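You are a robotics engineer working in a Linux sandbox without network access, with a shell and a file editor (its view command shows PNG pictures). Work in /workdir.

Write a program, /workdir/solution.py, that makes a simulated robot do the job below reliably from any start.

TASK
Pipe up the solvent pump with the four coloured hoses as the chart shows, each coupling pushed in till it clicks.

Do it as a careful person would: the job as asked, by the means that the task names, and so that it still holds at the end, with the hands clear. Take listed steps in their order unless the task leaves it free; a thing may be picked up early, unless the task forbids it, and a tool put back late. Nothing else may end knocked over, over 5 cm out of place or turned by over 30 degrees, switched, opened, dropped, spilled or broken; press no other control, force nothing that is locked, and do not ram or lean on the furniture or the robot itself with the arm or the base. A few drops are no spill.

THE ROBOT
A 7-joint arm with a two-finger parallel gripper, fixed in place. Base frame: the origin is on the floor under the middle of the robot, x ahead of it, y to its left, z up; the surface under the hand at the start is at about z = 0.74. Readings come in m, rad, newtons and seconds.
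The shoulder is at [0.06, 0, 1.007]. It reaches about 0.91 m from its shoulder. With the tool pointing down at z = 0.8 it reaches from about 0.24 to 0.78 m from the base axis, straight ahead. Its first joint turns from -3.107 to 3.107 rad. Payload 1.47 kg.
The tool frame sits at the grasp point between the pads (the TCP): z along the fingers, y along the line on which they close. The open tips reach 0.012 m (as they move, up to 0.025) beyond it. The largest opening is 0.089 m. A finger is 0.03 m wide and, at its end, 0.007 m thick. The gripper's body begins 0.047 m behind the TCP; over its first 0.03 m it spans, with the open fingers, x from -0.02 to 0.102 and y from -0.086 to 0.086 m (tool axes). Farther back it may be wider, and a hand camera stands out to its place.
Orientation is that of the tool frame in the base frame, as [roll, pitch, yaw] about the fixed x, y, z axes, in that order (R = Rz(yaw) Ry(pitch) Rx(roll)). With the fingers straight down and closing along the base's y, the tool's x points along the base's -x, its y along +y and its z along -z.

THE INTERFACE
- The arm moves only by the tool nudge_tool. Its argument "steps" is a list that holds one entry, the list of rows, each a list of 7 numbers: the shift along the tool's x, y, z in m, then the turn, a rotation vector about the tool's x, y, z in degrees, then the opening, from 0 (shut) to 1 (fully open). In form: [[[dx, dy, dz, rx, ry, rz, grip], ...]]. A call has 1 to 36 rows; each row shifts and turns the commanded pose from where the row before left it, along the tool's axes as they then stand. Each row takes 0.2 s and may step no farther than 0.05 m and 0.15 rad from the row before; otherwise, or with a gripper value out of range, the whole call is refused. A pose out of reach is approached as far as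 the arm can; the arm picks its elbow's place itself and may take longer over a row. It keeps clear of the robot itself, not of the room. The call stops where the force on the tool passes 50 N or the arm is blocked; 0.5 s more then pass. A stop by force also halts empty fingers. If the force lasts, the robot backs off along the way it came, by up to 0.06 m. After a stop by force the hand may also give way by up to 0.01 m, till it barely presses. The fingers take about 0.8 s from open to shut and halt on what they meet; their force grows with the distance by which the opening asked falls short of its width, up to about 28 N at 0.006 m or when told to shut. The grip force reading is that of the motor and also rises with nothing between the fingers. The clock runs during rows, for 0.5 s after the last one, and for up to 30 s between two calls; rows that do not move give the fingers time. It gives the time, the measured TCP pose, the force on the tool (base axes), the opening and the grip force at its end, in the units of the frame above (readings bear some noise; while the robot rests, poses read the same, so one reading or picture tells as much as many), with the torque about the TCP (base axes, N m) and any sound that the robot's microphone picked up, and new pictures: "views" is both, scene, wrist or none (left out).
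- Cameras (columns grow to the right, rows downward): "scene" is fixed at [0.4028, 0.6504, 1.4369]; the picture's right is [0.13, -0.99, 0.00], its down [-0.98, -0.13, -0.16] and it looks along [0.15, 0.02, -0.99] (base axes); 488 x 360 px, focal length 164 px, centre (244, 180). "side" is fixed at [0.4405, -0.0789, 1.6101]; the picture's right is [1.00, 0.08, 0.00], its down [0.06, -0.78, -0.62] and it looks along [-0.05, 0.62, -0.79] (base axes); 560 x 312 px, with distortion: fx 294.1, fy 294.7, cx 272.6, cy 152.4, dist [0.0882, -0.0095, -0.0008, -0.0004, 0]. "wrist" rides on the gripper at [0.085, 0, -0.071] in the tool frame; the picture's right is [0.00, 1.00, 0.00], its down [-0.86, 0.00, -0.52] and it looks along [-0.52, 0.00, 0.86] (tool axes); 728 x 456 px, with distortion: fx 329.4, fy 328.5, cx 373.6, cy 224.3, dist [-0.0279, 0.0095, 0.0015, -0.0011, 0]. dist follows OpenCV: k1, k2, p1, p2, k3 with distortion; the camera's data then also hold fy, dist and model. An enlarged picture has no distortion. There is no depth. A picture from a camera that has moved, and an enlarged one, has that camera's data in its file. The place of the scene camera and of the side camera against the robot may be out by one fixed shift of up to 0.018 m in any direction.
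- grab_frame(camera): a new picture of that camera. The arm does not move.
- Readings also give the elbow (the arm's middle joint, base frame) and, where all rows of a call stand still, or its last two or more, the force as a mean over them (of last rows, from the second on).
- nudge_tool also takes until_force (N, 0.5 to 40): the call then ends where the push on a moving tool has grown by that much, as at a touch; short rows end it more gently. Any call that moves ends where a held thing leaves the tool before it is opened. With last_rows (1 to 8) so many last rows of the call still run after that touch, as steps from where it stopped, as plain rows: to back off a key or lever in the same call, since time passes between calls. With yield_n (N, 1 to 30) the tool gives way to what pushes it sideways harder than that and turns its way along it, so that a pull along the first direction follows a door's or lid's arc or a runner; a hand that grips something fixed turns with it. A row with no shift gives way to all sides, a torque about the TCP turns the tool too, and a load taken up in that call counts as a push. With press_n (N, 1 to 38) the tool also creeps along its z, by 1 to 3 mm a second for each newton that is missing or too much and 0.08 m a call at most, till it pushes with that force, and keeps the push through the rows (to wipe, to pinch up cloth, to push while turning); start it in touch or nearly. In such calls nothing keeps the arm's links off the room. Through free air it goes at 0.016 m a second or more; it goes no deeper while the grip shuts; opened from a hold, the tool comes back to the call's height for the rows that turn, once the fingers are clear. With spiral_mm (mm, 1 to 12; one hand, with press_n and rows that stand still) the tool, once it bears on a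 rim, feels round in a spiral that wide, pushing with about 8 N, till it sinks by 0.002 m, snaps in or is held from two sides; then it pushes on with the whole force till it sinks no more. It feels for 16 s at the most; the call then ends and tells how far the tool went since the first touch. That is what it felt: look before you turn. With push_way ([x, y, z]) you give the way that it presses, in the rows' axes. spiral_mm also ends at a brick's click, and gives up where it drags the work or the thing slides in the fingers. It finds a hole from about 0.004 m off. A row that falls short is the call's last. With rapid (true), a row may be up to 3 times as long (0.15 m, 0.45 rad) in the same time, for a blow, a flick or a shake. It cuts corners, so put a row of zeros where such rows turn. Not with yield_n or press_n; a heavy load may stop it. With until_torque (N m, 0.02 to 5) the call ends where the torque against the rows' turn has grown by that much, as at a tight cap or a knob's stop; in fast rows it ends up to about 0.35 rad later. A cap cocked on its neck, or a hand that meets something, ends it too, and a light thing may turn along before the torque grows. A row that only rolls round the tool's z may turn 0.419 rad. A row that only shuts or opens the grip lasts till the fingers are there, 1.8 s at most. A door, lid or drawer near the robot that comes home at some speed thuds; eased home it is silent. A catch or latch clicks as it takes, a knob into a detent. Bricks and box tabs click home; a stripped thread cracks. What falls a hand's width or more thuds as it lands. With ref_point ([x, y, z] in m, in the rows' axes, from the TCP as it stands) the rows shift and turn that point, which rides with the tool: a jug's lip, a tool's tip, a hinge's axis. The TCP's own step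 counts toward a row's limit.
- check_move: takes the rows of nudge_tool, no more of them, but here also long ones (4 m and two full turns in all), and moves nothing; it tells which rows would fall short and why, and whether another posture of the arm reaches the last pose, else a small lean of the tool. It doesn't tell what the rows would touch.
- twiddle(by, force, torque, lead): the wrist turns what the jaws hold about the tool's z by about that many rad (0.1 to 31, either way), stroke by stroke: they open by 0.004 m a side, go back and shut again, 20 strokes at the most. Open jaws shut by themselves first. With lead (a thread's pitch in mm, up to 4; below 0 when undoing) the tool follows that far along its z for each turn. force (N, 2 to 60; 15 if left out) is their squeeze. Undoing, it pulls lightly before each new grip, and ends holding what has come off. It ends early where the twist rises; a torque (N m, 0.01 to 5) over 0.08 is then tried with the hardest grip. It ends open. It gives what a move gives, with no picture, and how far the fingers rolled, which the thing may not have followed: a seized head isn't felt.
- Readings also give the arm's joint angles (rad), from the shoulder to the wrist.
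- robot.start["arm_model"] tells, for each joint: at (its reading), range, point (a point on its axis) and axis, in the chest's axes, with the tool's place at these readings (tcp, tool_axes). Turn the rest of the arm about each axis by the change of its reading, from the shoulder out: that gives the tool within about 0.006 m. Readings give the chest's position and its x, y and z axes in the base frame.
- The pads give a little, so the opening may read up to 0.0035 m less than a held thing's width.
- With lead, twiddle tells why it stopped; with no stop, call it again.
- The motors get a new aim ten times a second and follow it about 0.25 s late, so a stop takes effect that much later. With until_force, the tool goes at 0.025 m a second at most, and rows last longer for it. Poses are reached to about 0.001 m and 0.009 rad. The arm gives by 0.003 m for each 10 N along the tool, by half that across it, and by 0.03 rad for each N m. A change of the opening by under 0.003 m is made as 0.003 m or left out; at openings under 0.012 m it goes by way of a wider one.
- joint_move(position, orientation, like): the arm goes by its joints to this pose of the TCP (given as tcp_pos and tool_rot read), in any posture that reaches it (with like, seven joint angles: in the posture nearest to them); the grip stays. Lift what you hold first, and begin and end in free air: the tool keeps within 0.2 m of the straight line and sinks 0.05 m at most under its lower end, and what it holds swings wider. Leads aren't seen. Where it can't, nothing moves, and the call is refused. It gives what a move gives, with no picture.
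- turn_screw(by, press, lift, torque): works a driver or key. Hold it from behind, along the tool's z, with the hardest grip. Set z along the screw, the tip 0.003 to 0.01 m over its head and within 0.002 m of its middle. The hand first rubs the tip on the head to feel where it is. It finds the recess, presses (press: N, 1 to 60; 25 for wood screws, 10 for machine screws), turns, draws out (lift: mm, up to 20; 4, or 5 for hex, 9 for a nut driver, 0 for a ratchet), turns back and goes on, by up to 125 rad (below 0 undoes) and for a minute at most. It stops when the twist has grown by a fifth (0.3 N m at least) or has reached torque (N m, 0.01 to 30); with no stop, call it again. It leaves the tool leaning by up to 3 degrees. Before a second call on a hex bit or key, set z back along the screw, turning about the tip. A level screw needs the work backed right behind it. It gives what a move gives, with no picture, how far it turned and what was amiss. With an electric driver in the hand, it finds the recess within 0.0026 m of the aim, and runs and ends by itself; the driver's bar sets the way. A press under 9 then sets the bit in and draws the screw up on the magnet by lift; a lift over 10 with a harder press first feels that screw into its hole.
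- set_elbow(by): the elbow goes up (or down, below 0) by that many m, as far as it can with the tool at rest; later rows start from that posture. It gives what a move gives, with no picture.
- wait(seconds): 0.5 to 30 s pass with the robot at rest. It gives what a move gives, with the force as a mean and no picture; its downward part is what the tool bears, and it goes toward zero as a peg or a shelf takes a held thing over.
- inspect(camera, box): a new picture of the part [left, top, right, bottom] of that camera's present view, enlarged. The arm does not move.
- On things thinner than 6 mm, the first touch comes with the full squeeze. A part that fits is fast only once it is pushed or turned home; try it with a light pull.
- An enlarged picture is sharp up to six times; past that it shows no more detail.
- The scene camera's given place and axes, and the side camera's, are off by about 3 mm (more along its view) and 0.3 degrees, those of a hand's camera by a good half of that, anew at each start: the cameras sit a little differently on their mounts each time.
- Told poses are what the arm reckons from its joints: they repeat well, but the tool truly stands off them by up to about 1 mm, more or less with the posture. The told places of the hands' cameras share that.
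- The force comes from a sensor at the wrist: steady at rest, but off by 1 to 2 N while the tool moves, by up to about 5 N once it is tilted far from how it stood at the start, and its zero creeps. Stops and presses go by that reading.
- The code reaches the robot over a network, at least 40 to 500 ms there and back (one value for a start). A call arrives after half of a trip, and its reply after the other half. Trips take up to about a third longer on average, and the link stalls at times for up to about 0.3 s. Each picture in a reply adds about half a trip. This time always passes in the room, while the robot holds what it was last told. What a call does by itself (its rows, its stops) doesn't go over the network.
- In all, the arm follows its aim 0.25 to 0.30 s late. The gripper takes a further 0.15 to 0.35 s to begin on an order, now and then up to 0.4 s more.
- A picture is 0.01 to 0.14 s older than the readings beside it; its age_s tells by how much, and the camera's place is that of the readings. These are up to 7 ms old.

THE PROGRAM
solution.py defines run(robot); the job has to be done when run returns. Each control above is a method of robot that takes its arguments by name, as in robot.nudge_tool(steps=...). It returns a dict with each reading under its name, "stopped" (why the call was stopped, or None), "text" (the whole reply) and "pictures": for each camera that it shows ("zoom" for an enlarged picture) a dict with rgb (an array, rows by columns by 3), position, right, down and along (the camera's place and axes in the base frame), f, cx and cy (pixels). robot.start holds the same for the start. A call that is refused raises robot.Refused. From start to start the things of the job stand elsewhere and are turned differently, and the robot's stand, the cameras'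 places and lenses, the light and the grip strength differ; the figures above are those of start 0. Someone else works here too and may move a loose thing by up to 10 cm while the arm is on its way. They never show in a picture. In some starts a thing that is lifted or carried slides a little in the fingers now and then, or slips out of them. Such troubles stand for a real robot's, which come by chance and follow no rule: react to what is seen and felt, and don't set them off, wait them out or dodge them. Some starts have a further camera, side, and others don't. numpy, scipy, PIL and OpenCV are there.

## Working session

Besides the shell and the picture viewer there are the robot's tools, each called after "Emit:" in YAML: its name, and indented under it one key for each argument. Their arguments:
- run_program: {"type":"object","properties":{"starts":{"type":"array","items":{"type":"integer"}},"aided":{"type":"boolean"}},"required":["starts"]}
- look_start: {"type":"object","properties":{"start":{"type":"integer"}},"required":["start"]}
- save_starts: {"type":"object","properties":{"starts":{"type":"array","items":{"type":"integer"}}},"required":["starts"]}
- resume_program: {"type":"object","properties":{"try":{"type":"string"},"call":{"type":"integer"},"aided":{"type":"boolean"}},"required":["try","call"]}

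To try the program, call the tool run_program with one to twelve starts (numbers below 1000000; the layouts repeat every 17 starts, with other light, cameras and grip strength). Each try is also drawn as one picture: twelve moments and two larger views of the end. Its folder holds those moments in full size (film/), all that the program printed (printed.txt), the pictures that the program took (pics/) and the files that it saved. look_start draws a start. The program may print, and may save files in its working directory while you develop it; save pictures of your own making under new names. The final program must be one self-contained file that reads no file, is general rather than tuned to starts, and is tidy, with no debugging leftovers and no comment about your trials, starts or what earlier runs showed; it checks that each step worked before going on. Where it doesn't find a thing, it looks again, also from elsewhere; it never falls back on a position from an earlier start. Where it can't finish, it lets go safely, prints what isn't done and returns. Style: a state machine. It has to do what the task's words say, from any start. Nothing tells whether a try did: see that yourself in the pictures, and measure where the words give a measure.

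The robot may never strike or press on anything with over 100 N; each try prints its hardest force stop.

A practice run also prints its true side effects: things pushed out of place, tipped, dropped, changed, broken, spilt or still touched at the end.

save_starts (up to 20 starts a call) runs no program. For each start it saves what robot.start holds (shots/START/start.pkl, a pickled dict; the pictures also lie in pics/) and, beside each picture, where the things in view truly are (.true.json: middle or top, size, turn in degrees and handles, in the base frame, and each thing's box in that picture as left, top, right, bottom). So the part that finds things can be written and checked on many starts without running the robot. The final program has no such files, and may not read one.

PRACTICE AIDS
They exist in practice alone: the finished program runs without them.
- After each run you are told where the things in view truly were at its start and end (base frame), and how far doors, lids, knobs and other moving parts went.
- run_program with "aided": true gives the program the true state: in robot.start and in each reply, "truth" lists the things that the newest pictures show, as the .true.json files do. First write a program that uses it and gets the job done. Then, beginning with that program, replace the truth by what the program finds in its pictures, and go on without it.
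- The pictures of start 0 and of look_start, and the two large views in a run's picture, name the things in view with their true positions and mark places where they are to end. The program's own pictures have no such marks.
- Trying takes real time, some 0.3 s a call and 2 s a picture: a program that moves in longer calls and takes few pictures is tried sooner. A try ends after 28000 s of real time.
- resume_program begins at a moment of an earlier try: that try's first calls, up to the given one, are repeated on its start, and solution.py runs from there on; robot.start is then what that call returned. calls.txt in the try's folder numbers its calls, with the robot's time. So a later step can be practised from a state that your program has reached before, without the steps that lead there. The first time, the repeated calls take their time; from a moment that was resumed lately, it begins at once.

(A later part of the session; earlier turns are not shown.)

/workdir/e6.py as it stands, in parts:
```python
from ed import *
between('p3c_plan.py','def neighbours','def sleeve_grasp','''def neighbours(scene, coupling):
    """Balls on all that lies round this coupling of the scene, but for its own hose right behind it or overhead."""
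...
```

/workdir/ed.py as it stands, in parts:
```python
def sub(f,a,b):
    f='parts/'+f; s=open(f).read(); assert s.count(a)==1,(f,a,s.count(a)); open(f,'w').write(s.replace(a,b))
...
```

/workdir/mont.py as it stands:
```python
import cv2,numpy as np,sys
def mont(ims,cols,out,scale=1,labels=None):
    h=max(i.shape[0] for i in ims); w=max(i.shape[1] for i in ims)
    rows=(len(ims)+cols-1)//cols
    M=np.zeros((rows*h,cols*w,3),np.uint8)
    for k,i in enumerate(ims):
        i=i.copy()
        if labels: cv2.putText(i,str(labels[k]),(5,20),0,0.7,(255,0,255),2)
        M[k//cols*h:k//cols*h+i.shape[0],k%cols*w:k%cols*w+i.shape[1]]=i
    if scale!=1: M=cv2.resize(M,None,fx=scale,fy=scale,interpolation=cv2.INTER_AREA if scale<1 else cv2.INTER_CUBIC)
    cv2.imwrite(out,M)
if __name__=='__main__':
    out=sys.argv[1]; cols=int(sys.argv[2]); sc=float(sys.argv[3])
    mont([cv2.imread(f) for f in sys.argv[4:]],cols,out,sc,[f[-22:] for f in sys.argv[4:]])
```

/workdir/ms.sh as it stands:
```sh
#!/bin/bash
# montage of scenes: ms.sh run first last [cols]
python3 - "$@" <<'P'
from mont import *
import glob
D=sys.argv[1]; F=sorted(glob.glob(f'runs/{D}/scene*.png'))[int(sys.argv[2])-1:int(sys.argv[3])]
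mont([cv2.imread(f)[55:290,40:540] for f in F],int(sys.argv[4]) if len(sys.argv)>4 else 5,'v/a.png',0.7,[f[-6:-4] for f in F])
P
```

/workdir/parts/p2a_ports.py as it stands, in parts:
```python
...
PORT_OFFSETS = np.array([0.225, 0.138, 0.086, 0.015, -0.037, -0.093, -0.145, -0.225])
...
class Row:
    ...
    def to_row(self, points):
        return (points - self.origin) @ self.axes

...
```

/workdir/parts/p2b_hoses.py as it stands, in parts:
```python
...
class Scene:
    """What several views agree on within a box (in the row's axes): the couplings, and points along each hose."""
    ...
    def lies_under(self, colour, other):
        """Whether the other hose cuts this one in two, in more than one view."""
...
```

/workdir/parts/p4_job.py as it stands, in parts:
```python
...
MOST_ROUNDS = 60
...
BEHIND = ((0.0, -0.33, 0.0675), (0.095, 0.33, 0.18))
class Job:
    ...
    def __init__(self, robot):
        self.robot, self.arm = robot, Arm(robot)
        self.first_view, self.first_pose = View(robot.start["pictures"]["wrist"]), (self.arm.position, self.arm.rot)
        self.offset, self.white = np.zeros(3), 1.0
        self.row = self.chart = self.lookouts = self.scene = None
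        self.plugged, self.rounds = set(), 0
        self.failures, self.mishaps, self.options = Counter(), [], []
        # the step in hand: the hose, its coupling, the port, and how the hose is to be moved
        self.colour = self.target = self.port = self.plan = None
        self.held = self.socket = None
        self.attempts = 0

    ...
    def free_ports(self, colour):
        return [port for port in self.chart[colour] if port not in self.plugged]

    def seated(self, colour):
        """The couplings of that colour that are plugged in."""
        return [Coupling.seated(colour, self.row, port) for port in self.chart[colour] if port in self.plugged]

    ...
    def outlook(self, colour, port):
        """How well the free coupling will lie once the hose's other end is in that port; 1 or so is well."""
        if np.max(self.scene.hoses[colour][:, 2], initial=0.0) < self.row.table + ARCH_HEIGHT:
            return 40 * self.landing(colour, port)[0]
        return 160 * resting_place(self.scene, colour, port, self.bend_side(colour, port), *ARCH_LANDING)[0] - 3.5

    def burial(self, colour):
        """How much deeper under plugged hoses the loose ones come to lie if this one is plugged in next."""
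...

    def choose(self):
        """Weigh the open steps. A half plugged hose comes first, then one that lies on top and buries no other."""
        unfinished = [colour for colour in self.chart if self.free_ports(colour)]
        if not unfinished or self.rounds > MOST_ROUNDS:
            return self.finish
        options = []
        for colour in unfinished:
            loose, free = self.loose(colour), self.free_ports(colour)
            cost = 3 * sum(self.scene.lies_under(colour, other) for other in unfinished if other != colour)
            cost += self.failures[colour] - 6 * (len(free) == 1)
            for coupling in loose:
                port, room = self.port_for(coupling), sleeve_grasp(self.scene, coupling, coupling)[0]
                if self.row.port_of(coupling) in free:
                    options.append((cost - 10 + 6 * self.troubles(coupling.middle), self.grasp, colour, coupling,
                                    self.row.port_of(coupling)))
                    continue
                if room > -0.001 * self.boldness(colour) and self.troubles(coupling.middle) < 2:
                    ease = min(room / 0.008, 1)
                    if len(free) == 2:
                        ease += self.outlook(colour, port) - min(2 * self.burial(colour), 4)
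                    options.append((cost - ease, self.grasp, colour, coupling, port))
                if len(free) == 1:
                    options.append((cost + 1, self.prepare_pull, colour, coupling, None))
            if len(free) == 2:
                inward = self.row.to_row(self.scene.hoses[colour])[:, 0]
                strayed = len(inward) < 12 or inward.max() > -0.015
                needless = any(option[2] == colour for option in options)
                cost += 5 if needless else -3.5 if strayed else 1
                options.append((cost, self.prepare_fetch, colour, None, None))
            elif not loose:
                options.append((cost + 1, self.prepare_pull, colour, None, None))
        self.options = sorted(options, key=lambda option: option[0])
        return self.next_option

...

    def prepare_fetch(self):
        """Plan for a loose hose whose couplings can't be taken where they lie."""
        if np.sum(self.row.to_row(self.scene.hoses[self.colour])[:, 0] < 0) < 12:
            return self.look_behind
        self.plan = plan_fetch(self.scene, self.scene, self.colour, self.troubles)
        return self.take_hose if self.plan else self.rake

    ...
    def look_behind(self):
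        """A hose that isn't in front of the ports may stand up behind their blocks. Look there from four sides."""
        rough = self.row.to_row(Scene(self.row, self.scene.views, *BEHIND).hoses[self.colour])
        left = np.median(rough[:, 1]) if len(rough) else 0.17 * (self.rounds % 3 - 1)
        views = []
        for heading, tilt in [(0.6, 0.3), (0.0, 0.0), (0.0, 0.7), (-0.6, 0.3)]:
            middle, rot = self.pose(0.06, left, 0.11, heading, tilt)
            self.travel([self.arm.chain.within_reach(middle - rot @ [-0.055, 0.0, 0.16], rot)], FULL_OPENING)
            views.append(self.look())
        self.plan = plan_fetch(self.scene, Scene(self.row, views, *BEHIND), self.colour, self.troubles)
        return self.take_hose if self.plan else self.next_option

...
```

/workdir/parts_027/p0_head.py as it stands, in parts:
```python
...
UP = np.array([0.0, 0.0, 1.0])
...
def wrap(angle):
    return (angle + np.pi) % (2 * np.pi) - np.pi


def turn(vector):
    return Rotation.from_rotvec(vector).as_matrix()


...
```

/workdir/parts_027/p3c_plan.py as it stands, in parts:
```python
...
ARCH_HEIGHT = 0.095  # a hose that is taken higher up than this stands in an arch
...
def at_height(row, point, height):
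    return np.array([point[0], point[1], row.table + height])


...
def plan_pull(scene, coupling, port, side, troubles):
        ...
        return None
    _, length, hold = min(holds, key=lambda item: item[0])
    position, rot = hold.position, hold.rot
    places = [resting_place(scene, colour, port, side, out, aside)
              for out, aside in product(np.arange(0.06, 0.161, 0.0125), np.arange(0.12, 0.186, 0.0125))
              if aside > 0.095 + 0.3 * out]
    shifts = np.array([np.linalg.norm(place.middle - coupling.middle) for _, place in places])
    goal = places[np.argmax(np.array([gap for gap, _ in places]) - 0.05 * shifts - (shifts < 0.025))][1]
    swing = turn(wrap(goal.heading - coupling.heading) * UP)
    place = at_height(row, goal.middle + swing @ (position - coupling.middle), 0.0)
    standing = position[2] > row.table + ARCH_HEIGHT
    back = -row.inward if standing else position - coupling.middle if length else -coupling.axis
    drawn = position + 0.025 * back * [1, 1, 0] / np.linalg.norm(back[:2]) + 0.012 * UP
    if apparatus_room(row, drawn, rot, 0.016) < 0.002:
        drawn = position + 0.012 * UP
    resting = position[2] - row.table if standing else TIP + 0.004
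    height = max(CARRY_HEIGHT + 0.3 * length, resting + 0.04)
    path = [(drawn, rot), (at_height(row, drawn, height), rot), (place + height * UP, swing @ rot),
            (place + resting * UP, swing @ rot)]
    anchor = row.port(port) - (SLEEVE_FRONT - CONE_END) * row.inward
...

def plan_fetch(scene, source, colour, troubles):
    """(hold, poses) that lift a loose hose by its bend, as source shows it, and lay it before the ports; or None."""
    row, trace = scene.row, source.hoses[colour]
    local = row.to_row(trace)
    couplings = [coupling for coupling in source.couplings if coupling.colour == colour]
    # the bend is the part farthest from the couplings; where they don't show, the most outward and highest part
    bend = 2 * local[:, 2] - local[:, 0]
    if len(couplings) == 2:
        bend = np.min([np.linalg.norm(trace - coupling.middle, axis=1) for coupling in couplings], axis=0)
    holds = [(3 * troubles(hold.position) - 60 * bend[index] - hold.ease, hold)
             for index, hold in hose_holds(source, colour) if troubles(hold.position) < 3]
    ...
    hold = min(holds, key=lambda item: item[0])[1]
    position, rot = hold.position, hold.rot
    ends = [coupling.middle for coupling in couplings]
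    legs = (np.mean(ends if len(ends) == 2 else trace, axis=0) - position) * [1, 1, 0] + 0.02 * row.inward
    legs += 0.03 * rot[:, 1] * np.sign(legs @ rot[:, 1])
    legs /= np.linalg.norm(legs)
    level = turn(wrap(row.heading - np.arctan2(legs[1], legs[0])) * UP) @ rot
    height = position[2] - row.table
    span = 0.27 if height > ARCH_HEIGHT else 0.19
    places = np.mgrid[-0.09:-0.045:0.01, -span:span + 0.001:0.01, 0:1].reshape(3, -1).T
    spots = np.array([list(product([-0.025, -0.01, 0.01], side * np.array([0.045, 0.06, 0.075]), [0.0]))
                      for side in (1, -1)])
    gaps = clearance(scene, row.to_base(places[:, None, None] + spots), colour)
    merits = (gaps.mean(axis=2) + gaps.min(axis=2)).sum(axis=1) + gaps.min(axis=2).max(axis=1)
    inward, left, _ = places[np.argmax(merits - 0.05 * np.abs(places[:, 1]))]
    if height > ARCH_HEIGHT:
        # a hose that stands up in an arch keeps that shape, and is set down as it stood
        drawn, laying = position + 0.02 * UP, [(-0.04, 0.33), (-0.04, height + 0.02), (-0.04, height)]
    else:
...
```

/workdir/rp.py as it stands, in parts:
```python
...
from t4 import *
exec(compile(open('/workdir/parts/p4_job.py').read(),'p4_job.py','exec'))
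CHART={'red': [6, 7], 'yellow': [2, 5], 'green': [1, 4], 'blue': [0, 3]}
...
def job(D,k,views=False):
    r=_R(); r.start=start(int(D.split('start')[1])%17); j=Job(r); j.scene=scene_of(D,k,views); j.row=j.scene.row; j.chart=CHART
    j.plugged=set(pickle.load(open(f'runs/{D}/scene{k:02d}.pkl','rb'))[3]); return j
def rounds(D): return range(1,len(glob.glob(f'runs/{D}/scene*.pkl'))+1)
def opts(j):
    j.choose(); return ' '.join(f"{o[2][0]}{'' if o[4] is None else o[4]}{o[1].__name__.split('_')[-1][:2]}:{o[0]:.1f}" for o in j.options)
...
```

```bash
cd /workdir && Q=1 python3 sm.py runs/024_start111 runs/024_start128 runs/024_start145 runs/024_start162 runs/024_start179 runs/024_start196 runs/027_start247 runs/027_start264 runs/027_start281 | cut -c1-200; ls shots/9/pics
```

```text
== runs/024_start111
#1@34
#2@54 fetch yellow o3.8 z130.7 [74,-158,131]>[-130,-130]
#4@148 pull green[-93,-5,9]h-26p-6 o3.8 z26.4 [-181,64,26]>[-148,55]
#7@291 pull yellow[-64,39,10]h16p9 o0.0 z29.9 [-51,43,30]>[-62,85] MISS
#8@320 pull yellow o0.0 z54.0 [-84,47,55]>[-98,57] MISS
#9@348 pull yellow o4.5 z67.0 [-54,24,68]>[-103,55] !356:4N
#10@380 pull yellow o2.6 z37.8 [-92,10,38]>[-130,34] !389:4N !391:6N
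#11@414 pull yellow o20.5 z42.9 [-107,17,35]>[-105,-12] MISS
#12@440 pull yellow o3.8 z29.9 [-92,21,30]>[-141,50] <thud>
#13@472 pull yellow o7.7 z57.5 [-103,12,56]>[-115,13] MISS
#18@721 pull yellow o3.8 z88.3 [-60,-22,89]>[-112,10] !729:7N
#19@746 grasp yellow[-63,-44,11]h-11p-21>2 z34.5 FAIL sh [1. 1.] open 0.0166
#20@773 pull yellow o3.8 z66.4 [-75,22,67]>[-56,77] <pop>
#21@811 fetch yellow o3.8 z48.5 [-84,58,50]>[-225,-130] !828:3N
#22@844 grasp yellow[-185,-171,11]h-109p16>5 z149.4 FAIL sh [0.68 0.76] open 0.0323
#23@872 grasp yellow[-185,-171,11]h-109p15>5 z147.5 FAIL sh [0.68 0.75] open 0.0317
#24@900 fetch yellow o3.8 z25.8 [-150,-115,26]>[-225,-130]
#26@985 pull yellow[-98,6,8]h-17p1 o3.8 z70.0 [-127,2,70]>[-150,-39]
#27@1007 grasp yellow[-83,-34,7]h-0p0>5 !1021:3N z31.5 ALIGNFAIL
#28@1048 pull yellow o20.5 z37.4 [-73,-59,30]>[-96,-55] MISS
#29@1073 pull yellow[-67,-67,10]h1p15 o3.8 z39.0 [-104,11,40]>[-59,-1] !1080:8N
#30@1105 pull yellow[-73,-63,11]h-2p13 o3.8 z44.8 [-104,27,45]>[-63,18] !1113:8N
#31@1137 pull yellow[-71,-55,10]h2p12 o4.5 z44.7 [-112,25,46]>[-53,4] !1144:10N
#32@1168 pull yellow[-75,-52,10]h-2p12 o4.5 z52.6 [-114,34,54]>[-72,20] <pop> !1178:3N
#33@1201 fetch yellow o4.5 z26.2 [-57,56,25]>[-225,-130]
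#35@1284 pull yellow[-128,-68,8]h-42p1 o15.7 z26.4 [-117,-77,27]>[-141,-97]
#36@1311 pull yellow[-115,-69,9]h-32p4 o15.7 z27.3 [-103,-77,28]>[-140,-83]
#37@1339
== runs/024_start128
#1@28
#2@45 fetch yellow o4.4 z131.5 [75,-156,133]>[-130,-130]
#4@144 pull green[-72,33,8]h-19p-0 o4.4 z26.3 [-138,57,25]>[-141,10]
#6@235 grasp red[-88,29,8]h-5p1>7 z26.3 !254:5N carry->let_go
#8@319 pull red[-48,-106,8]h8p-4 o14.7 z26.4 [-35,-104,26]>[-47,-74]
#10@412 grasp yellow[-127,-95,8]h11p-2>2 z65.3 FAIL sh [0.69 0.83] open 0.0315
#11@443 grasp yellow[-126,-95,8]h10p-1>2 z65.1 FAIL sh [0.69 0.83] open 0.0319
#12@475 fetch yellow o19.5 z208.6 [-141,-27,92]>[-205,-20] MISS
#13@503 fetch yellow o4.0 z92.5 [-145,-39,94]>[-205,-20]
#15@605 pull yellow o4.0 z70.0 [-101,-29,71]>[-129,-19]
#16@639 grasp yellow[-101,-54,8]h-149p2>5 z26.2 OK34N !679:3N !680:8N <pop>
#17@695 pull yellow o4.0 z63.2 [-50,-115,64]>[-86,-50] !709:3N
#18@727 grasp yellow[-92,-45,20]h101p30>5 z37.7 ALIGNFAIL
#19@767 pull yellow o4.4 z77.8 [-25,-53,80]>[-86,-36]
#20@795 pull yellow o4.0 z75.2 [-62,-55,75]>[-91,-37]
#22@869 fetch blue o4.4 z25.9 [-198,-88,25]>[-211,-20]
#25@1014
== runs/024_start145
#1@20
#2@30 fetch yellow o4.0 z130.4 [74,-158,132]>[-130,-130]
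#4@127 pull green[-95,-4,9]h-29p-6 o4.0 z25.9 [-182,67,25]>[-152,54]
#5@158 pull green[-77,-21,8]h-35p-4 o4.0 z25.8 [-168,64,26]>[-182,91]
#6@187 grasp green[-109,-11,9]h-49p-8>4 z31.2 ALIGNFAIL
#7@236 pull green[-62,-29,8]h-33p-3 o4.4 z29.5 [-110,0,25]>[-132,22]
#9@310 grasp red[-89,36,8]h4p2>7 z26.4 !322:4N carry->let_go
#10@344 grasp red[-89,35,8]h4p1>7 z26.1 !355:5N carry->let_go
#12@435 pull yellow o4.0 z37.9 [-134,119,39]>[-118,-29] !443:3N
#13@464 pull yellow o4.0 z67.8 [-142,96,69]>[-151,-36] !472:4N
#14@486 pull yellow o4.0 z67.9 [-152,85,69]>[-149,-38] !494:5N
#15@516 pull yellow o4.0 z64.8 [-128,95,66]>[-177,-70] !532:3N
#19@680 fetch blue o4.8 z25.9 [-182,-47,25]>[-225,130]
#22@824
== runs/024_start162
#1@31
#2@45 fetch yellow o4.4 z131.6 [74,-156,132]>[-130,-130]
#7@284 fetch yellow o4.1 z51.0 [-151,-60,53]>[-195,-20]
#8@320 fetch blue o20.4 z108.7 [-191,-75,25]>[-195,130] MISS
#10@396 pull yellow[-16,115,14]h102p-14 o4.1 z27.7 [-73,71,28]>[-78,-2] !410:6N
#11@428 pull yellow o4.4 z25.8 [-145,98,25]>[-113,-65]
#12@459 pull yellow o4.1 z65.5 [-123,7,67]>[-156,3]
#14@541 fetch blue o4.4 z25.9 [-185,-46,25]>[-225,-130]
#17@682
== runs/024_start179
#1@31
#2@51 fetch yellow o4.1 z131.5 [74,-158,132]>[-130,-130]
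#4@155 pull green[-72,33,8]h-21p-1 o4.3 z27.1 [-141,58,25]>[-129,30]
#5@191 pull green[-66,-6,10]h-24p-5 grasp yellow[-124,-143,10]h-29p-2>5 z30.7 OK15N
#6@247 pull yellow[-65,38,10]h16p9 o14.9 z29.8 [-51,42,30]>[-48,85]
#7@281 grasp yellow[-60,72,11]h24p22>2 z32.3 FAIL sh [0.59 0.88] open 0.0319
#8@324 pull green[-67,-9,9]h-18p-3 o4.1 z27.2 [-173,60,28]>[-161,79]
#9@354 grasp green[-136,-38,10]h-61p-6>4 z31.8 no33Nd9.9
#10@413 shove green[-17,-38,31]h-1p-2>4 OK8N
#11@444 pull yellow o4.3 z27.7 [-35,2,29]>[-98,48]
#12@475 pull yellow[-56,20,9]h62p-1 o4.3 z87.7 [-46,24,89]>[-46,38]
#13@510 pull yellow[-51,34,9]h80p1 o4.3 z84.1 [-53,29,85]>[-57,40]
#14@542 pull yellow[-52,35,9]h80p-1 o4.3 z29.4 [-79,13,25]>[-95,92]
#15@573 pull yellow o4.1 z62.4 [-51,59,63]>[-88,42] !584:7N
#16@608 grasp blue[-61,-133,10]h17p6>3 z28.7 no33Nd7.4
#17@660 shove blue[-18,13,30]h-2p5>3 no33Nd8.9
#18@692 shove blue[-18,13,30]h-1p6>3 no34Nd8.8
#19@724 pull yellow !728:3N o19.7 z30.7 [-72,41,25]>[-112,44] MISS
#20@741 pull yellow o4.3 z27.4 [-47,52,25]>[-76,21]
#21@772 grasp blue[-86,158,8]h26p-1>0 z35.1 FAIL sh [0.94 0.92] open 0.0329
#23@852 pull blue[-55,129,8]h-9p2 o4.8 z27.1 [-176,171,25]>[-177,176]
#24@890 pull blue[-71,99,8]h-25p-2 o4.3 z27.1 [-170,155,25]>[-178,169]
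#25@926 pull blue[-85,109,8]h-21p-2 o19.9 z37.5 [-140,130,25]>[-117,121] MISS
#26@952 pull blue[-85,109,8]h-21p-1 o14.9 z27.0 [-71,104,26]>[-154,55] !964:3N
#27@988 pull blue[-86,107,8]h-22p-2 o4.3 z26.9 [-158,138,25]>[-134,128]
#28@1021 grasp blue[-62,121,26]h-6p5>3 z45.1 FAIL sh [0.97 0.97] open 0.0041
#30@1105 pull yellow o4.3 z60.0 [-47,1,61]>[-109,37]
#31@1135 pull yellow o4.1 z49.1 [-80,6,50]>[-107,75] !1146:3N
#32@1170 fetch red o19.9 z102.0 [-220,99,25]>[-225,-140] MISS
#33@1203 pull yellow[-74,29,34]h81p27 o15.6 z57.4 [-72,41,58]>[-50,84]
#34@1235 fetch red o4.3 z26.8 [-208,-6,25]>[-225,-140]
#37@1364
== runs/024_start196
#1@28
#2@48 fetch yellow o4.1 z132.1 [74,-161,133]>[-130,-130]
#5@208 fetch yellow grasp red[-81,22,9]h-12p2>7 z26.7 OK14N
#6@258 pull red[-59,-95,9]h20p-3 o4.1 z26.7 [-161,-142,25]>[-181,-154]
#8@338 fetch yellow o4.1 z114.0 [-9,-46,116]>[-90,-20]
#11@465 fetch blue o20.8 z106.0 [-193,-77,25]>[-225,190] MISS
#12@489 fetch blue o4.3 z26.7 [-193,-63,25]>[-225,190] !502:2N(: the held thing left the tool; t)
#15@636
== runs/027_start247
#1@28
#2@45 fetch yellow o4.5 z130.6 [75,-156,131]>[-130,-130]
#3@82 grasp yellow[-130,-86,9]h19p-1>2 !99:4N z34.1 FAIL sh [0.75 0.78] open 0.0269
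#5@175 pull yellow[-65,41,9]h18p5 !179:4N o0.0 z31.5 [-52,46,29]>[-115,101] MISS
#6@205 pull yellow o4.0 z62.1 [-79,20,62]>[-62,50] !213:3N
#7@237 pull yellow o4.0 z70.9 [-72,12,72]>[-69,56] !249:4N
#8@267 pull yellow[-66,-27,12]h-5p-24 o4.0 z77.9 [-66,2,79]>[-69,49] !276:6N
#9@300 pull yellow[-69,-31,12]h-10p-23 o4.0 z79.8 [-65,-12,81]>[-61,28] !308:6N
#10@324 shove yellow[-17,-92,29]h-4p8>5 !351:1N(: the force on the tool passed it) <pop> no0Nd9.7
#14@522 pull red[-189,-129,11]h61p5 o4.5 z26.2 [-210,-177,25]>[-183,-127]
#16@608 grasp yellow[-142,-123,19]h-150p28>2 z74.6 FAIL sh [0.94 0.75] open 0.0272
#17@632 fetch blue o20.3 z117.4 [-190,-96,25]>[-205,120] MISS
#18@656 grasp yellow[-142,-123,20]h-154p32>2 z75.7 FAIL sh [1.   0.94] open 0.0216
#19@682 fetch yellow !692:4N o4.5 z30.4 [-113,-87,27]>[-205,120]
#24@934
== runs/027_start264
#1@34
#2@54 fetch yellow o4.0 z130.6 [74,-159,132]>[-130,-130]
#3@96 grasp yellow[-118,-139,8]h-25p0>5 z34.2 FAIL sh [0.92 0.81] open 0.0216
#8@327 fetch yellow o4.4 z49.0 [-145,-55,51]>[-205,-20]
#9@362 grasp yellow[-169,-40,14]h0p-34>5 z34.2 no9Nd-2.8 no10Nd-2.8 no9Nd-2.9 OK15N
#10@424 pull yellow o4.0 z88.3 [-66,-17,89]>[-117,-44] !436:3N !438:4N !440:5N !442:8N <pop>
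#11@458 fetch blue o4.8 z25.6 [-187,-91,25]>[-195,130]
#13@541 pull yellow o4.0 z66.5 [-81,162,68]>[-144,-12]
#14@581 pull yellow o2.4 z42.0 [-137,66,43]>[-165,-8] !593:4N
#15@607 pull yellow o4.0 z46.4 [-143,95,48]>[-184,-18] !617:6N
#16@631 pull yellow o4.0 z39.9 [-133,119,41]>[-204,-48] !646:6N
#17@664 pull yellow o4.4 z78.6 [-135,112,80]>[-136,-45] !679:3N !681:4N <pop> <thud, thud, thud>
#18@700
#19@717 fetch yellow fetch blue o4.4 z25.8 [-176,159,25]>[-205,-20]
#22@865 fetch yellow survey yellow
#23@905 fetch yellow survey yellow
#24@935 fetch yellow finish yellow
== runs/027_start281
#1@34
#2@54 fetch yellow o4.0 z130.2 [76,-156,131]>[-130,-130]
#3@96 grasp yellow[-131,-91,9]h4p1>2 !110:5N z42.8 FAIL sh [0.97 0.94] open 0.0215
#4@127 grasp red[-85,126,7]h-6p2>6 z26.0 carry->put_down
#9@365 fetch blue o19.5 z121.4 [-195,-73,25]>[-205,120] MISS
#10@389 fetch blue o4.3 z26.3 [-193,-58,25]>[-195,120]
#14@569 grasp yellow[-226,-98,28]h-71p43>5 z195.3 FAIL sh [1. 1.] open 0.0327
#15@595 grasp yellow[-226,-97,27]h-71p43>5 z85.5 FAIL sh [0.72 0.58] open 0.0323
#16@624 pull yellow[-226,-97,27]h-71p44 o15.5 z54.3 [-222,-107,55]>[-157,-106]
#17@652 grasp yellow[-210,-106,29]h-68p49>5 z235.9 FAIL sh [1. 1.] open 0.0317
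#18@687 grasp yellow[-210,-106,30]h-67p50>5 z211.9 FAIL sh [1. 1.] open 0.0323
#19@709 pull yellow[-210,-106,30]h-68p50 o15.2 z56.8 [-207,-114,58]>[-157,-105]
#20@740 grasp yellow[-181,-125,32]h-55p55>5 z238.9 FAIL sh [1. 1.] open 0.0317
#21@776 grasp yellow[-181,-127,30]h-59p48>5 z202.8 FAIL sh [1. 1.] open 0.0323
#22@810 pull yellow[-181,-125,32]h-54p57 o14.9 z60.8 [-177,-132,62]>[-158,-104] !819:3N
#23@835 pull yellow[-182,-122,32]h-56p58 o4.3 z26.0 [-153,-103,25]>[-127,-87]
#24@875 grasp yellow[-162,-59,12]h109p19>5 z29.1 OK19N !916:4N !917:9N !919:9N
#25@931 pull green o4.0 z37.0 [-75,-27,38]>[-150,37]
#26@957 pull green o4.0 z36.0 [-91,-22,37]>[-167,32] !963:4N <pop>
#27@980 shove yellow[-13,-94,33]h6p8>5 !990:3N(: the held thing left the tool; t) no30Nd7.8
#28@1018 pull green o4.3 z25.9 [-82,3,25]>[-143,42]
#30@1100
000_scene.json
000_scene.png
000_scene.true.json
000_side.json
000_side.png
000_side.true.json
000_wrist.json
000_wrist.png
000_wrist.true.json
```

View /workdir/shots/9/pics/000_side.png

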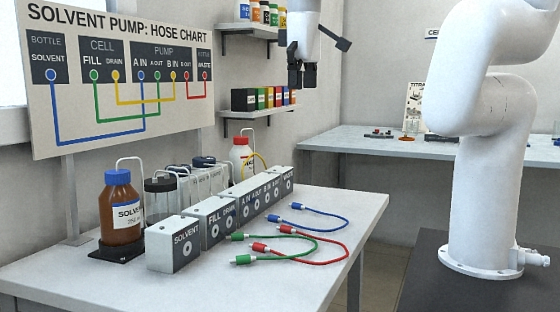

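```bash
cd /workdir && ./ms.sh 027_start281 1 20; cp v/a.png v/b.png; ./ms.sh 024_start196 1 15
```

```text
(no output)
```

View /workdir/v/a.png

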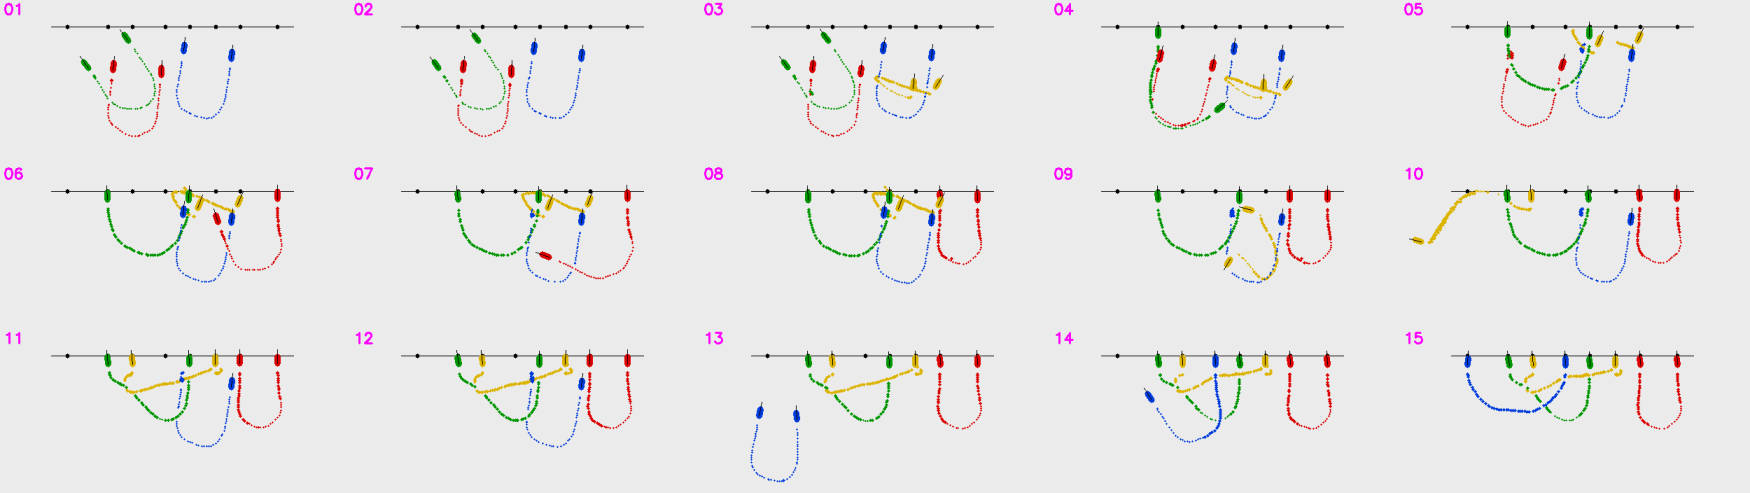

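```bash
cd /workdir && cp -r parts parts_035 && cat > x_e.py <<'E'
from ed import *
sub('p4_job.py',"""        self.plugged, self.rounds = set(), 0
""","""        self.plugged, self.stiff, self.rounds = set(), set(), 0
""")
sub('p4_job.py',"""    def choose(self):
        \"\"\"Weigh the open steps. A half plugged hose comes first, then one that lies on top and buries no other.\"\"\"
        unfinished = [colour for colour in self.chart if self.free_ports(colour)]
        if not unfinished or self.rounds > MOST_ROUNDS:
            return self.finish
        options = []
        for colour in unfinished:
            loose, free = self.loose(colour), self.free_ports(colour)
            cost = 3 * sum(self.scene.lies_under(colour, other) for other in unfinished if other != colour)
            cost += self.failures[colour] - 6 * (len(free) == 1)
""","""    def stands_up(self, colour):
        \"\"\"Whether the hose stands in an arch, or out of sight behind the blocks.\"\"\"
        heights = self.row.to_row(self.scene.hoses[colour])[:, 2]
        return len(heights) < 12 or np.sum(heights > ARCH_HEIGHT) > 2

    def reserved(self, colour, lefts, margin=0.03):
        \"\"\"Which of these places along the row this hose is to keep clear of, till a stiff one is plugged in.\"\"\"
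        kept = np.zeros(len(lefts), bool)
        for other in self.stiff:
            if colour not in self.stiff and self.free_ports(other):
                span = PORT_OFFSETS[self.chart[other]]
                kept |= np.abs(lefts - span.mean()) < np.ptp(span) / 2 + margin
        return kept

    def choose(self):
        \"\"\"Weigh the open steps. A half plugged hose comes first, then one that lies on top and buries no other.

        A stiff hose can't be laid to rest at will, so the room before its ports is cleared and it goes in early.
        \"\"\"
        unfinished = [colour for colour in self.chart if self.free_ports(colour)]
        if not unfinished or self.rounds > MOST_ROUNDS:
            return self.finish
        self.stiff.update(colour for colour in unfinished if not self.seated(colour) and self.stands_up(colour))
        options = []
        for colour in unfinished:
            loose, free = self.loose(colour), self.free_ports(colour)
            inward, left, _ = self.row.to_row(self.scene.hoses[colour]).T
            intrudes = self.reserved(colour, left).sum() > 4
            waits = self.reserved(colour, np.linspace(*PORT_OFFSETS[self.chart[colour]], 9)).any()
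            cost = 3 * sum(self.scene.lies_under(colour, other) for other in unfinished if other != colour)
            cost += self.failures[colour] - 6 * (len(free) == 1)
""")
sub('p4_job.py',"""                        ease += self.outlook(colour, port) - min(2 * self.burial(colour), 4)
""","""                        ease += self.outlook(colour, port) - min(2 * self.burial(colour), 4)
                        ease += -6 if waits else 7 * intrudes
""")
sub('p4_job.py',"""                inward = self.row.to_row(self.scene.hoses[colour])[:, 0]
                strayed = len(inward) < 12 or inward.max() > -0.015
                needless = any(option[2] == colour for option in options)
                cost += 5 if needless else -3.5 if strayed else 1
""","""                strayed = len(inward) < 12 or inward.max() > -0.015
                needless = any(option[2] == colour for option in options)
                cost += -5 if waits and intrudes else 5 if needless or waits else -3.5 if strayed else 1
""")
sub('p4_job.py',"""        self.plan = plan_fetch(self.scene, self.scene, self.colour, self.troubles)
""","""        self.plan = plan_fetch(self.scene, self.scene, self.colour, self.laying_places(), self.troubles)
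""")
sub('p4_job.py',"""        self.plan = plan_fetch(self.scene, Scene(self.row, views, *BEHIND), self.colour, self.troubles)
""","""        behind = Scene(self.row, views, *BEHIND)
        self.plan = plan_fetch(self.scene, behind, self.colour, self.laying_places(), self.troubles)
""")
sub('p4_job.py',"""    def prepare_fetch(self):
""","""    def laying_places(self):
        \"\"\"Where along the row the hose may be laid down: before the ports, unless that room is kept clear.\"\"\"
        lefts = np.arange(-0.27, 0.271, 0.01)
        kept = self.reserved(self.colour, lefts, 0.105)
        return lefts[~kept] if kept.any() and not kept.all() else lefts[np.abs(lefts) < 0.195]

    def prepare_fetch(self):
""")
sub('p3c_plan.py',"""def plan_fetch(scene, source, colour, troubles):
    \"\"\"(hold, poses) that lift a loose hose by its bend, as source shows it, and lay it before the ports; or None.\"\"\"
""","""def plan_fetch(scene, source, colour, lefts, troubles):
    \"\"\"(hold, poses) that lift a loose hose by its bend, as source shows it, and lay it at one of lefts; or None.\"\"\"
""")
sub('p3c_plan.py',"""    span = 0.27 if height > ARCH_HEIGHT else 0.19
    places = np.mgrid[-0.09:-0.045:0.01, -span:span + 0.001:0.01, 0:1].reshape(3, -1).T
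""","""    places = np.array(list(product(np.arange(-0.09, -0.045, 0.01), lefts, [0.0])))
""")
sub('p3c_plan.py',"""    swing = turn(wrap(goal.heading - coupling.heading) * UP)
    place = at_height(row, goal.middle + swing @ (position - coupling.middle), 0.0)
    standing = position[2] > row.table + ARCH_HEIGHT
""","""    # a hose that stands up is stiff: the hand neither twists it nor presses it down
    standing = position[2] > row.table + 0.06
    swing = turn(wrap(goal.heading - coupling.heading) * (not standing) * UP)
    place = at_height(row, goal.middle + swing @ (position - coupling.middle), 0.0)
""")
E
python3 x_e.py && ./build.sh && cat > t22.py <<'E'
from rp import *
for D,ks in [('027_start281',[1,2]),('027_start264',[2]),('024_start196',[2])]:
    for k in ks:
        j=job(D,k); print(D,k,opts(j),j.stiff)
import glob
for D in sorted(os.path.basename(d) for d in glob.glob('runs/02[3-7]_*')):
    if int(D.split('start')[1])%17==9: continue
    for k in rounds(D):
        if os.path.exists(f'cache/{D}_{k}.pkl'):
            j=job(D,k); s=[c for c in CHART if not j.seated(c) and j.stands_up(c)]
            if s: print('stands',D,k,s)
E
python3 t22.py; ls cache | wc -l
```

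```text
1662 lines
027_start281 1 r6gr:-6.1 r7gr:-5.1 gfe:-5.0 bfe:-5.0 yfe:-3.5 g1gr:5.0 b0gr:5.1 b3gr:5.6 rfe:8.0 {'yellow'}
027_start281 2 r6gr:-6.1 r7gr:-5.2 gfe:-5.0 bfe:-5.0 yfe:-3.5 g1gr:5.1 b0gr:5.2 b3gr:5.7 rfe:8.0 {'yellow'}
027_start264 2 r6gr:-6.1 gfe:-5.0 bfe:-5.0 r7gr:-5.0 yfe:-3.5 b0gr:5.1 g1gr:5.2 b3gr:5.6 rfe:8.0 {'yellow'}
024_start196 2 r6gr:-6.1 gfe:-5.0 bfe:-5.0 r7gr:-5.0 yfe:-3.5 g1gr:5.0 b0gr:5.1 b3gr:5.6 rfe:8.0 {'yellow'}
stands 026_start120 4 ['red', 'green', 'blue']
stands 026_start120 5 ['blue']
stands 026_start120 6 ['red', 'green', 'blue']
280
```

```bash
cd /workdir && grep -a "survey" runs/026_start120/log.txt | cut -c1-220 | head -8; python3 - <<'E'
from rp import *
for k in (3,4,5,6):
    j=job('026_start120',k); print(k,{c:(len(t),round(float((t[:,2].max(initial=0)-j.row.table)*1000))) for c,t in j.scene.hoses.items()})
E
```

```text
[46 t110 r212] survey: #2 yellow[-67, -163, 8]h-12p1 yellow[-89, -264, 8]h-11p3 green[-117, 176, 8]h26p1 green[-163, 269, 8]h26p-1 | in [] gaps [] shows []
[56 t123 r232] survey: #3 yellow[-67, -162, 8]h-13p1 yellow[-89, -264, 8]h-12p3 green[-117, 176, 8]h26p1 green[-163, 269, 8]h27p-0 | in [] gaps [] shows []
[96 t204 r354] survey: #4 red[-167, -49, 9]h-12p-1 red[-154, 57, 8]h-13p-0 yellow[-90, -264, 9]h-11p4 yellow[-68, -163, 8]h-13p1 green[-118, 176, 8]h25p1 green[-164, 269, 8]h26p1 | in [] gaps [] shows []
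[120 t262 r416] survey: #5 red[-167, -49, 8]h-12p-1 red[-153, 58, 8]h-12p-1 yellow[-67, -163, 8]h-13p0 yellow[-89, -265, 8]h-13p2 green[-117, 176, 7]h26p0 green[-164, 269, 9]h27p0 | in [] gaps [] shows []
[137 t286 r451] survey: #6 red[-167, -49, 8]h-11p-0 red[-153, 57, 8]h-12p0 yellow[-67, -163, 8]h-12p2 yellow[-89, -265, 8]h-11p3 green[-117, 176, 8]h26p1 green[-164, 269, 8]h26p0 | in [] gaps [] shows []
[154 t329 r495] survey: #7 red[-167, -49, 8]h-11p-0 red[-153, 58, 8]h-13p-0 yellow[-67, -162, 8]h-12p2 yellow[-89, -264, 8]h-12p3 green[-118, 176, 8]h26p1 green[-163, 269, 8]h26p0 | in [] gaps [] shows []
[164 t344 r517] survey: #8 red[-167, -49, 8]h-11p-0 red[-153, 58, 8]h-13p-1 yellow[-67, -163, 8]h-13p1 yellow[-89, -264, 8]h-12p2 green[-117, 176, 8]h26p0 green[-163, 269, 8]h26p-1 | in [] gaps [] shows []
3 {'red': (0, -739), 'yellow': (52, 7), 'green': (54, 60), 'blue': (0, -739)}
4 {'red': (78, 118), 'yellow': (56, 120), 'green': (63, 130), 'blue': (13, 138)}
5 {'red': (57, 66), 'yellow': (53, 6), 'green': (52, 61), 'blue': (0, -739)}
6 {'red': (82, 118), 'yellow': (57, 119), 'green': (66, 128), 'blue': (11, 138)}
```

```bash
cd /workdir && python3 sm.py runs/026_start120 runs/016_start1 runs/023_start52 | cut -c1-200; python3 - <<'E'
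from rp import *
import glob
seen={}
for D in sorted(os.path.basename(d) for d in glob.glob('runs/0[12]*_*')):
    L=int(D.split('start')[1])%17
    if os.path.exists(f'cache/{D}_1.pkl'):
        try: j=job(D,1)
        except Exception as e: continue
        seen[L]=(D,{c[0]:(len(t),round(float((t[:,2].max(initial=j.row.table)-j.row.table)*1000))) for c,t in j.scene.hoses.items()})
for L in sorted(seen): print(L,seen[L])
E
```

```text
== runs/026_start120
#2@46
#3@56 fetch red o4.0 z166.1 [26,-48,167]>[-130,0]
#4@96 fetch blue
#5@120
#6@137 fetch blue
#7@154
#8@164
== runs/016_start1
#1@21 grasp green[-118,176,9]h26p1>4 z26.1 OK15N
#2@66 grasp green[-112,99,9]h34p1>1 z26.1 OK13N
#3@110 grasp red[-77,-82,8]h-28p-3>7 z26.9 OK15N
#4@154 grasp red[-153,-78,8]h59p0>6 z26.2 OK12N
#5@204 grasp yellow[-89,-263,7]h-11p0>5 z25.8 OK16N
#6@256 pull yellow[-80,11,10]h24p-8 o4.0 z27.8 [-140,-15,29]>[-160,-90]
#7@282 pull yellow[-78,-38,14]h1p-0 o4.0 z26.0 [-187,-75,25]>[-170,-20]
#8@310 pull yellow[-68,-42,9]h-18p-3 o4.0 z25.8 [-152,-22,25]>[-170,-70]
#9@336 pull yellow[-75,-53,8]h-25p-3 o4.0 z25.6 [-176,-85,26]>[-140,-130]
#10@358 grasp yellow[-70,-59,8]h-7p1>2 z26.4 OK14N
#11@399 grasp blue[-61,14,8]h36p0>3 z26.0 OK17N
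#12@445 grasp blue[-114,163,9]h45p1>0 z26.2 OK15N
#13@494
== runs/023_start52
#1@20 grasp red[-84,-81,9]h-31p-4>7 z26.9 OK14N
#2@64 grasp red[-117,-115,10]h41p1>6 z26.7 OK16N
#3@114 grasp blue[-86,70,7]h14p3>0 z26.0 OK15N
#4@164 grasp blue[-87,96,8]h-31p-3>3 z26.9 OK14N
#5@214 grasp green[-164,269,7]h25p3>1 z26.2 OK14N
#6@269 grasp green[-95,0,8]h-37p-2>4 z26.4 OK15N
#7@310 grasp yellow[-89,-265,9]h-12p5>5 z28.0 OK15N
#8@355 pull yellow[-99,40,9]h20p6 o4.3 z26.2 [-155,9,25]>[-104,43]
#9@391 grasp yellow[-54,76,9]h30p-6>2 z28.8 OK15N
#10@433
0 ('019_start34', {'r': (52, 7), 'y': (76, 10), 'g': (54, 7), 'b': (53, 6)})
1 ('016_start1', {'r': (54, 13), 'y': (56, 6), 'g': (51, 64), 'b': (39, 6)})
2 ('019_start36', {'r': (53, 6), 'y': (59, 7), 'g': (80, 11), 'b': (52, 8)})
3 ('016_start3', {'r': (53, 8), 'y': (60, 9), 'g': (61, 8), 'b': (46, 7)})
4 ('016_start4', {'r': (54, 63), 'y': (53, 5), 'g': (45, 4), 'b': (41, 5)})
5 ('019_start39', {'r': (55, 6), 'y': (52, 7), 'g': (55, 60), 'b': (54, 6)})
6 ('019_start40', {'r': (53, 7), 'y': (98, 12), 'g': (55, 7), 'b': (48, 12)})
7 ('019_start41', {'r': (50, 7), 'y': (100, 15), 'g': (56, 6), 'b': (53, 7)})
8 ('016_start8', {'r': (51, 67), 'y': (52, 6), 'g': (58, 64), 'b': (53, 8)})
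9 ('027_start281', {'r': (49, 6), 'y': (0, 0), 'g': (49, 7), 'b': (53, 7)})
10 ('024_start129', {'r': (53, 7), 'y': (49, 5), 'g': (43, 26), 'b': (53, 6)})
11 ('016_start11', {'r': (54, 56), 'y': (58, 7), 'g': (65, 61), 'b': (52, 6)})
12 ('019_start46', {'r': (51, 6), 'y': (72, 67), 'g': (50, 9), 'b': (51, 6)})
13 ('016_start13', {'r': (52, 6), 'y': (43, 7), 'g': (51, 7), 'b': (65, 10)})
14 ('019_start48', {'r': (53, 9), 'y': (59, 7), 'g': (51, 7), 'b': (50, 7)})
15 ('023_start66', {'r': (53, 9), 'y': (54, 6), 'g': (35, 5), 'b': (52, 7)})
16 ('019_start50', {'r': (53, 10), 'y': (60, 7), 'g': (52, 6), 'b': (48, 12)})
```

View /workdir/shots/1/pics/000_scene.png

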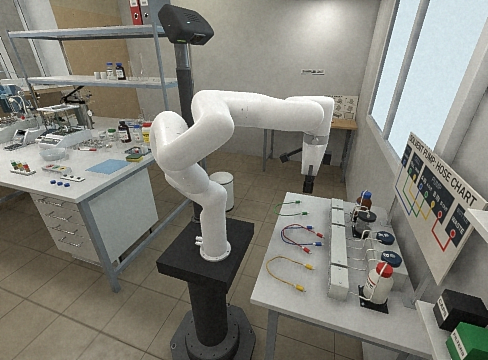

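Emit:
run_program:
  starts: [306,298]

```text
start 306: the program ran to its end; ended at 1119 s after 479 calls; force stops 0; side effects: none; picture: runs/035_start306/film.png
truly, at the start (base frame, m): green hose middle [0.257, 0.54, 0.743]; green coupling middle [0.291, 0.639, 0.747], turned -49.0 degrees; green coupling middle [0.36, 0.561, 0.747], turned -48.0 degrees; red hose middle [0.326, 0.412, 0.743]; red coupling middle [0.385, 0.498, 0.747], turned -64.0 degrees; red coupling middle [0.431, 0.405, 0.747], turned -64.0 degrees; blue hose middle [0.476, 0.293, 0.743]; blue coupling middle [0.521, 0.387, 0.747], turned -55.0 degrees; blue coupling middle [0.58, 0.302, 0.747], turned -55.0 degrees; yellow hose middle [0.53, 0.233, 0.745]; yellow coupling middle [0.533, 0.338, 0.748], turned -31.0 degrees; yellow coupling middle [0.622, 0.284, 0.747], turned -31.0 degrees
truly, at the end (base frame, m): green hose middle [0.364, 0.493, 0.756]; green coupling middle [0.361, 0.612, 0.77], turned -44.0 degrees; green coupling middle [0.485, 0.489, 0.77], turned -46.0 degrees; red hose middle [0.526, 0.32, 0.756]; red coupling middle [0.561, 0.412, 0.77], turned -45.0 degrees; red coupling middle [0.618, 0.356, 0.77], turned -45.0 degrees; blue hose middle [0.319, 0.546, 0.762]; blue coupling middle [0.3, 0.674, 0.77], turned -45.0 degrees; blue coupling middle [0.448, 0.526, 0.77], turned -46.0 degrees; yellow hose middle [0.403, 0.454, 0.758]; yellow coupling middle [0.398, 0.576, 0.77], turned -45.0 degrees; yellow coupling middle [0.524, 0.449, 0.77], turned -45.0 degrees
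All four hoses are connected.

start 298: the program ran to its end; ended at 3467 s after 1551 calls; force stops 0; side effects: none; picture: runs/035_start298/film.png
truly, at the start (base frame, m): green hose middle [0.372, 0.08, 0.745]; green coupling middle [0.418, 0.174, 0.748], turned -55.0 degrees; green coupling middle [0.476, 0.088, 0.747], turned -56.0 degrees; red hose middle [0.319, 0.074, 0.743]; red coupling middle [0.414, 0.117, 0.747], turned -97.0 degrees; red coupling middle [0.404, 0.014, 0.747], turned -95.0 degrees; blue hose middle [0.356, -0.072, 0.743]; blue coupling middle [0.454, -0.035, 0.747], turned -99.0 degrees; blue coupling middle [0.438, -0.137, 0.747], turned -98.0 degrees; yellow hose middle [0.568, -0.178, 0.805]; yellow coupling middle [0.597, -0.144, 0.75], turned -95.0 degrees; yellow coupling middle [0.578, -0.256, 0.748], turned -94.0 degrees
truly, at the end (base frame, m): green hose middle [0.405, 0.039, 0.757]; green coupling middle [0.488, 0.128, 0.77], turned -89.0 degrees; green coupling middle [0.487, -0.047, 0.77], turned -90.0 degrees; red hose middle [0.398, -0.196, 0.756]; red coupling middle [0.488, -0.155, 0.77], turned -90.0 degrees; red coupling middle [0.488, -0.235, 0.77], turned -90.0 degrees; blue hose middle [0.412, 0.109, 0.757]; blue coupling middle [0.488, 0.215, 0.77], turned -89.0 degrees; blue coupling middle [0.488, 0.005, 0.77], turned -91.0 degrees; yellow hose middle [0.468, -0.019, 0.786]; yellow coupling middle [0.479, -0.008, 0.751], turned -31.0 degrees; yellow coupling middle [0.487, -0.103, 0.771], turned -91.0 degrees
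Not connected: DRAIN
```

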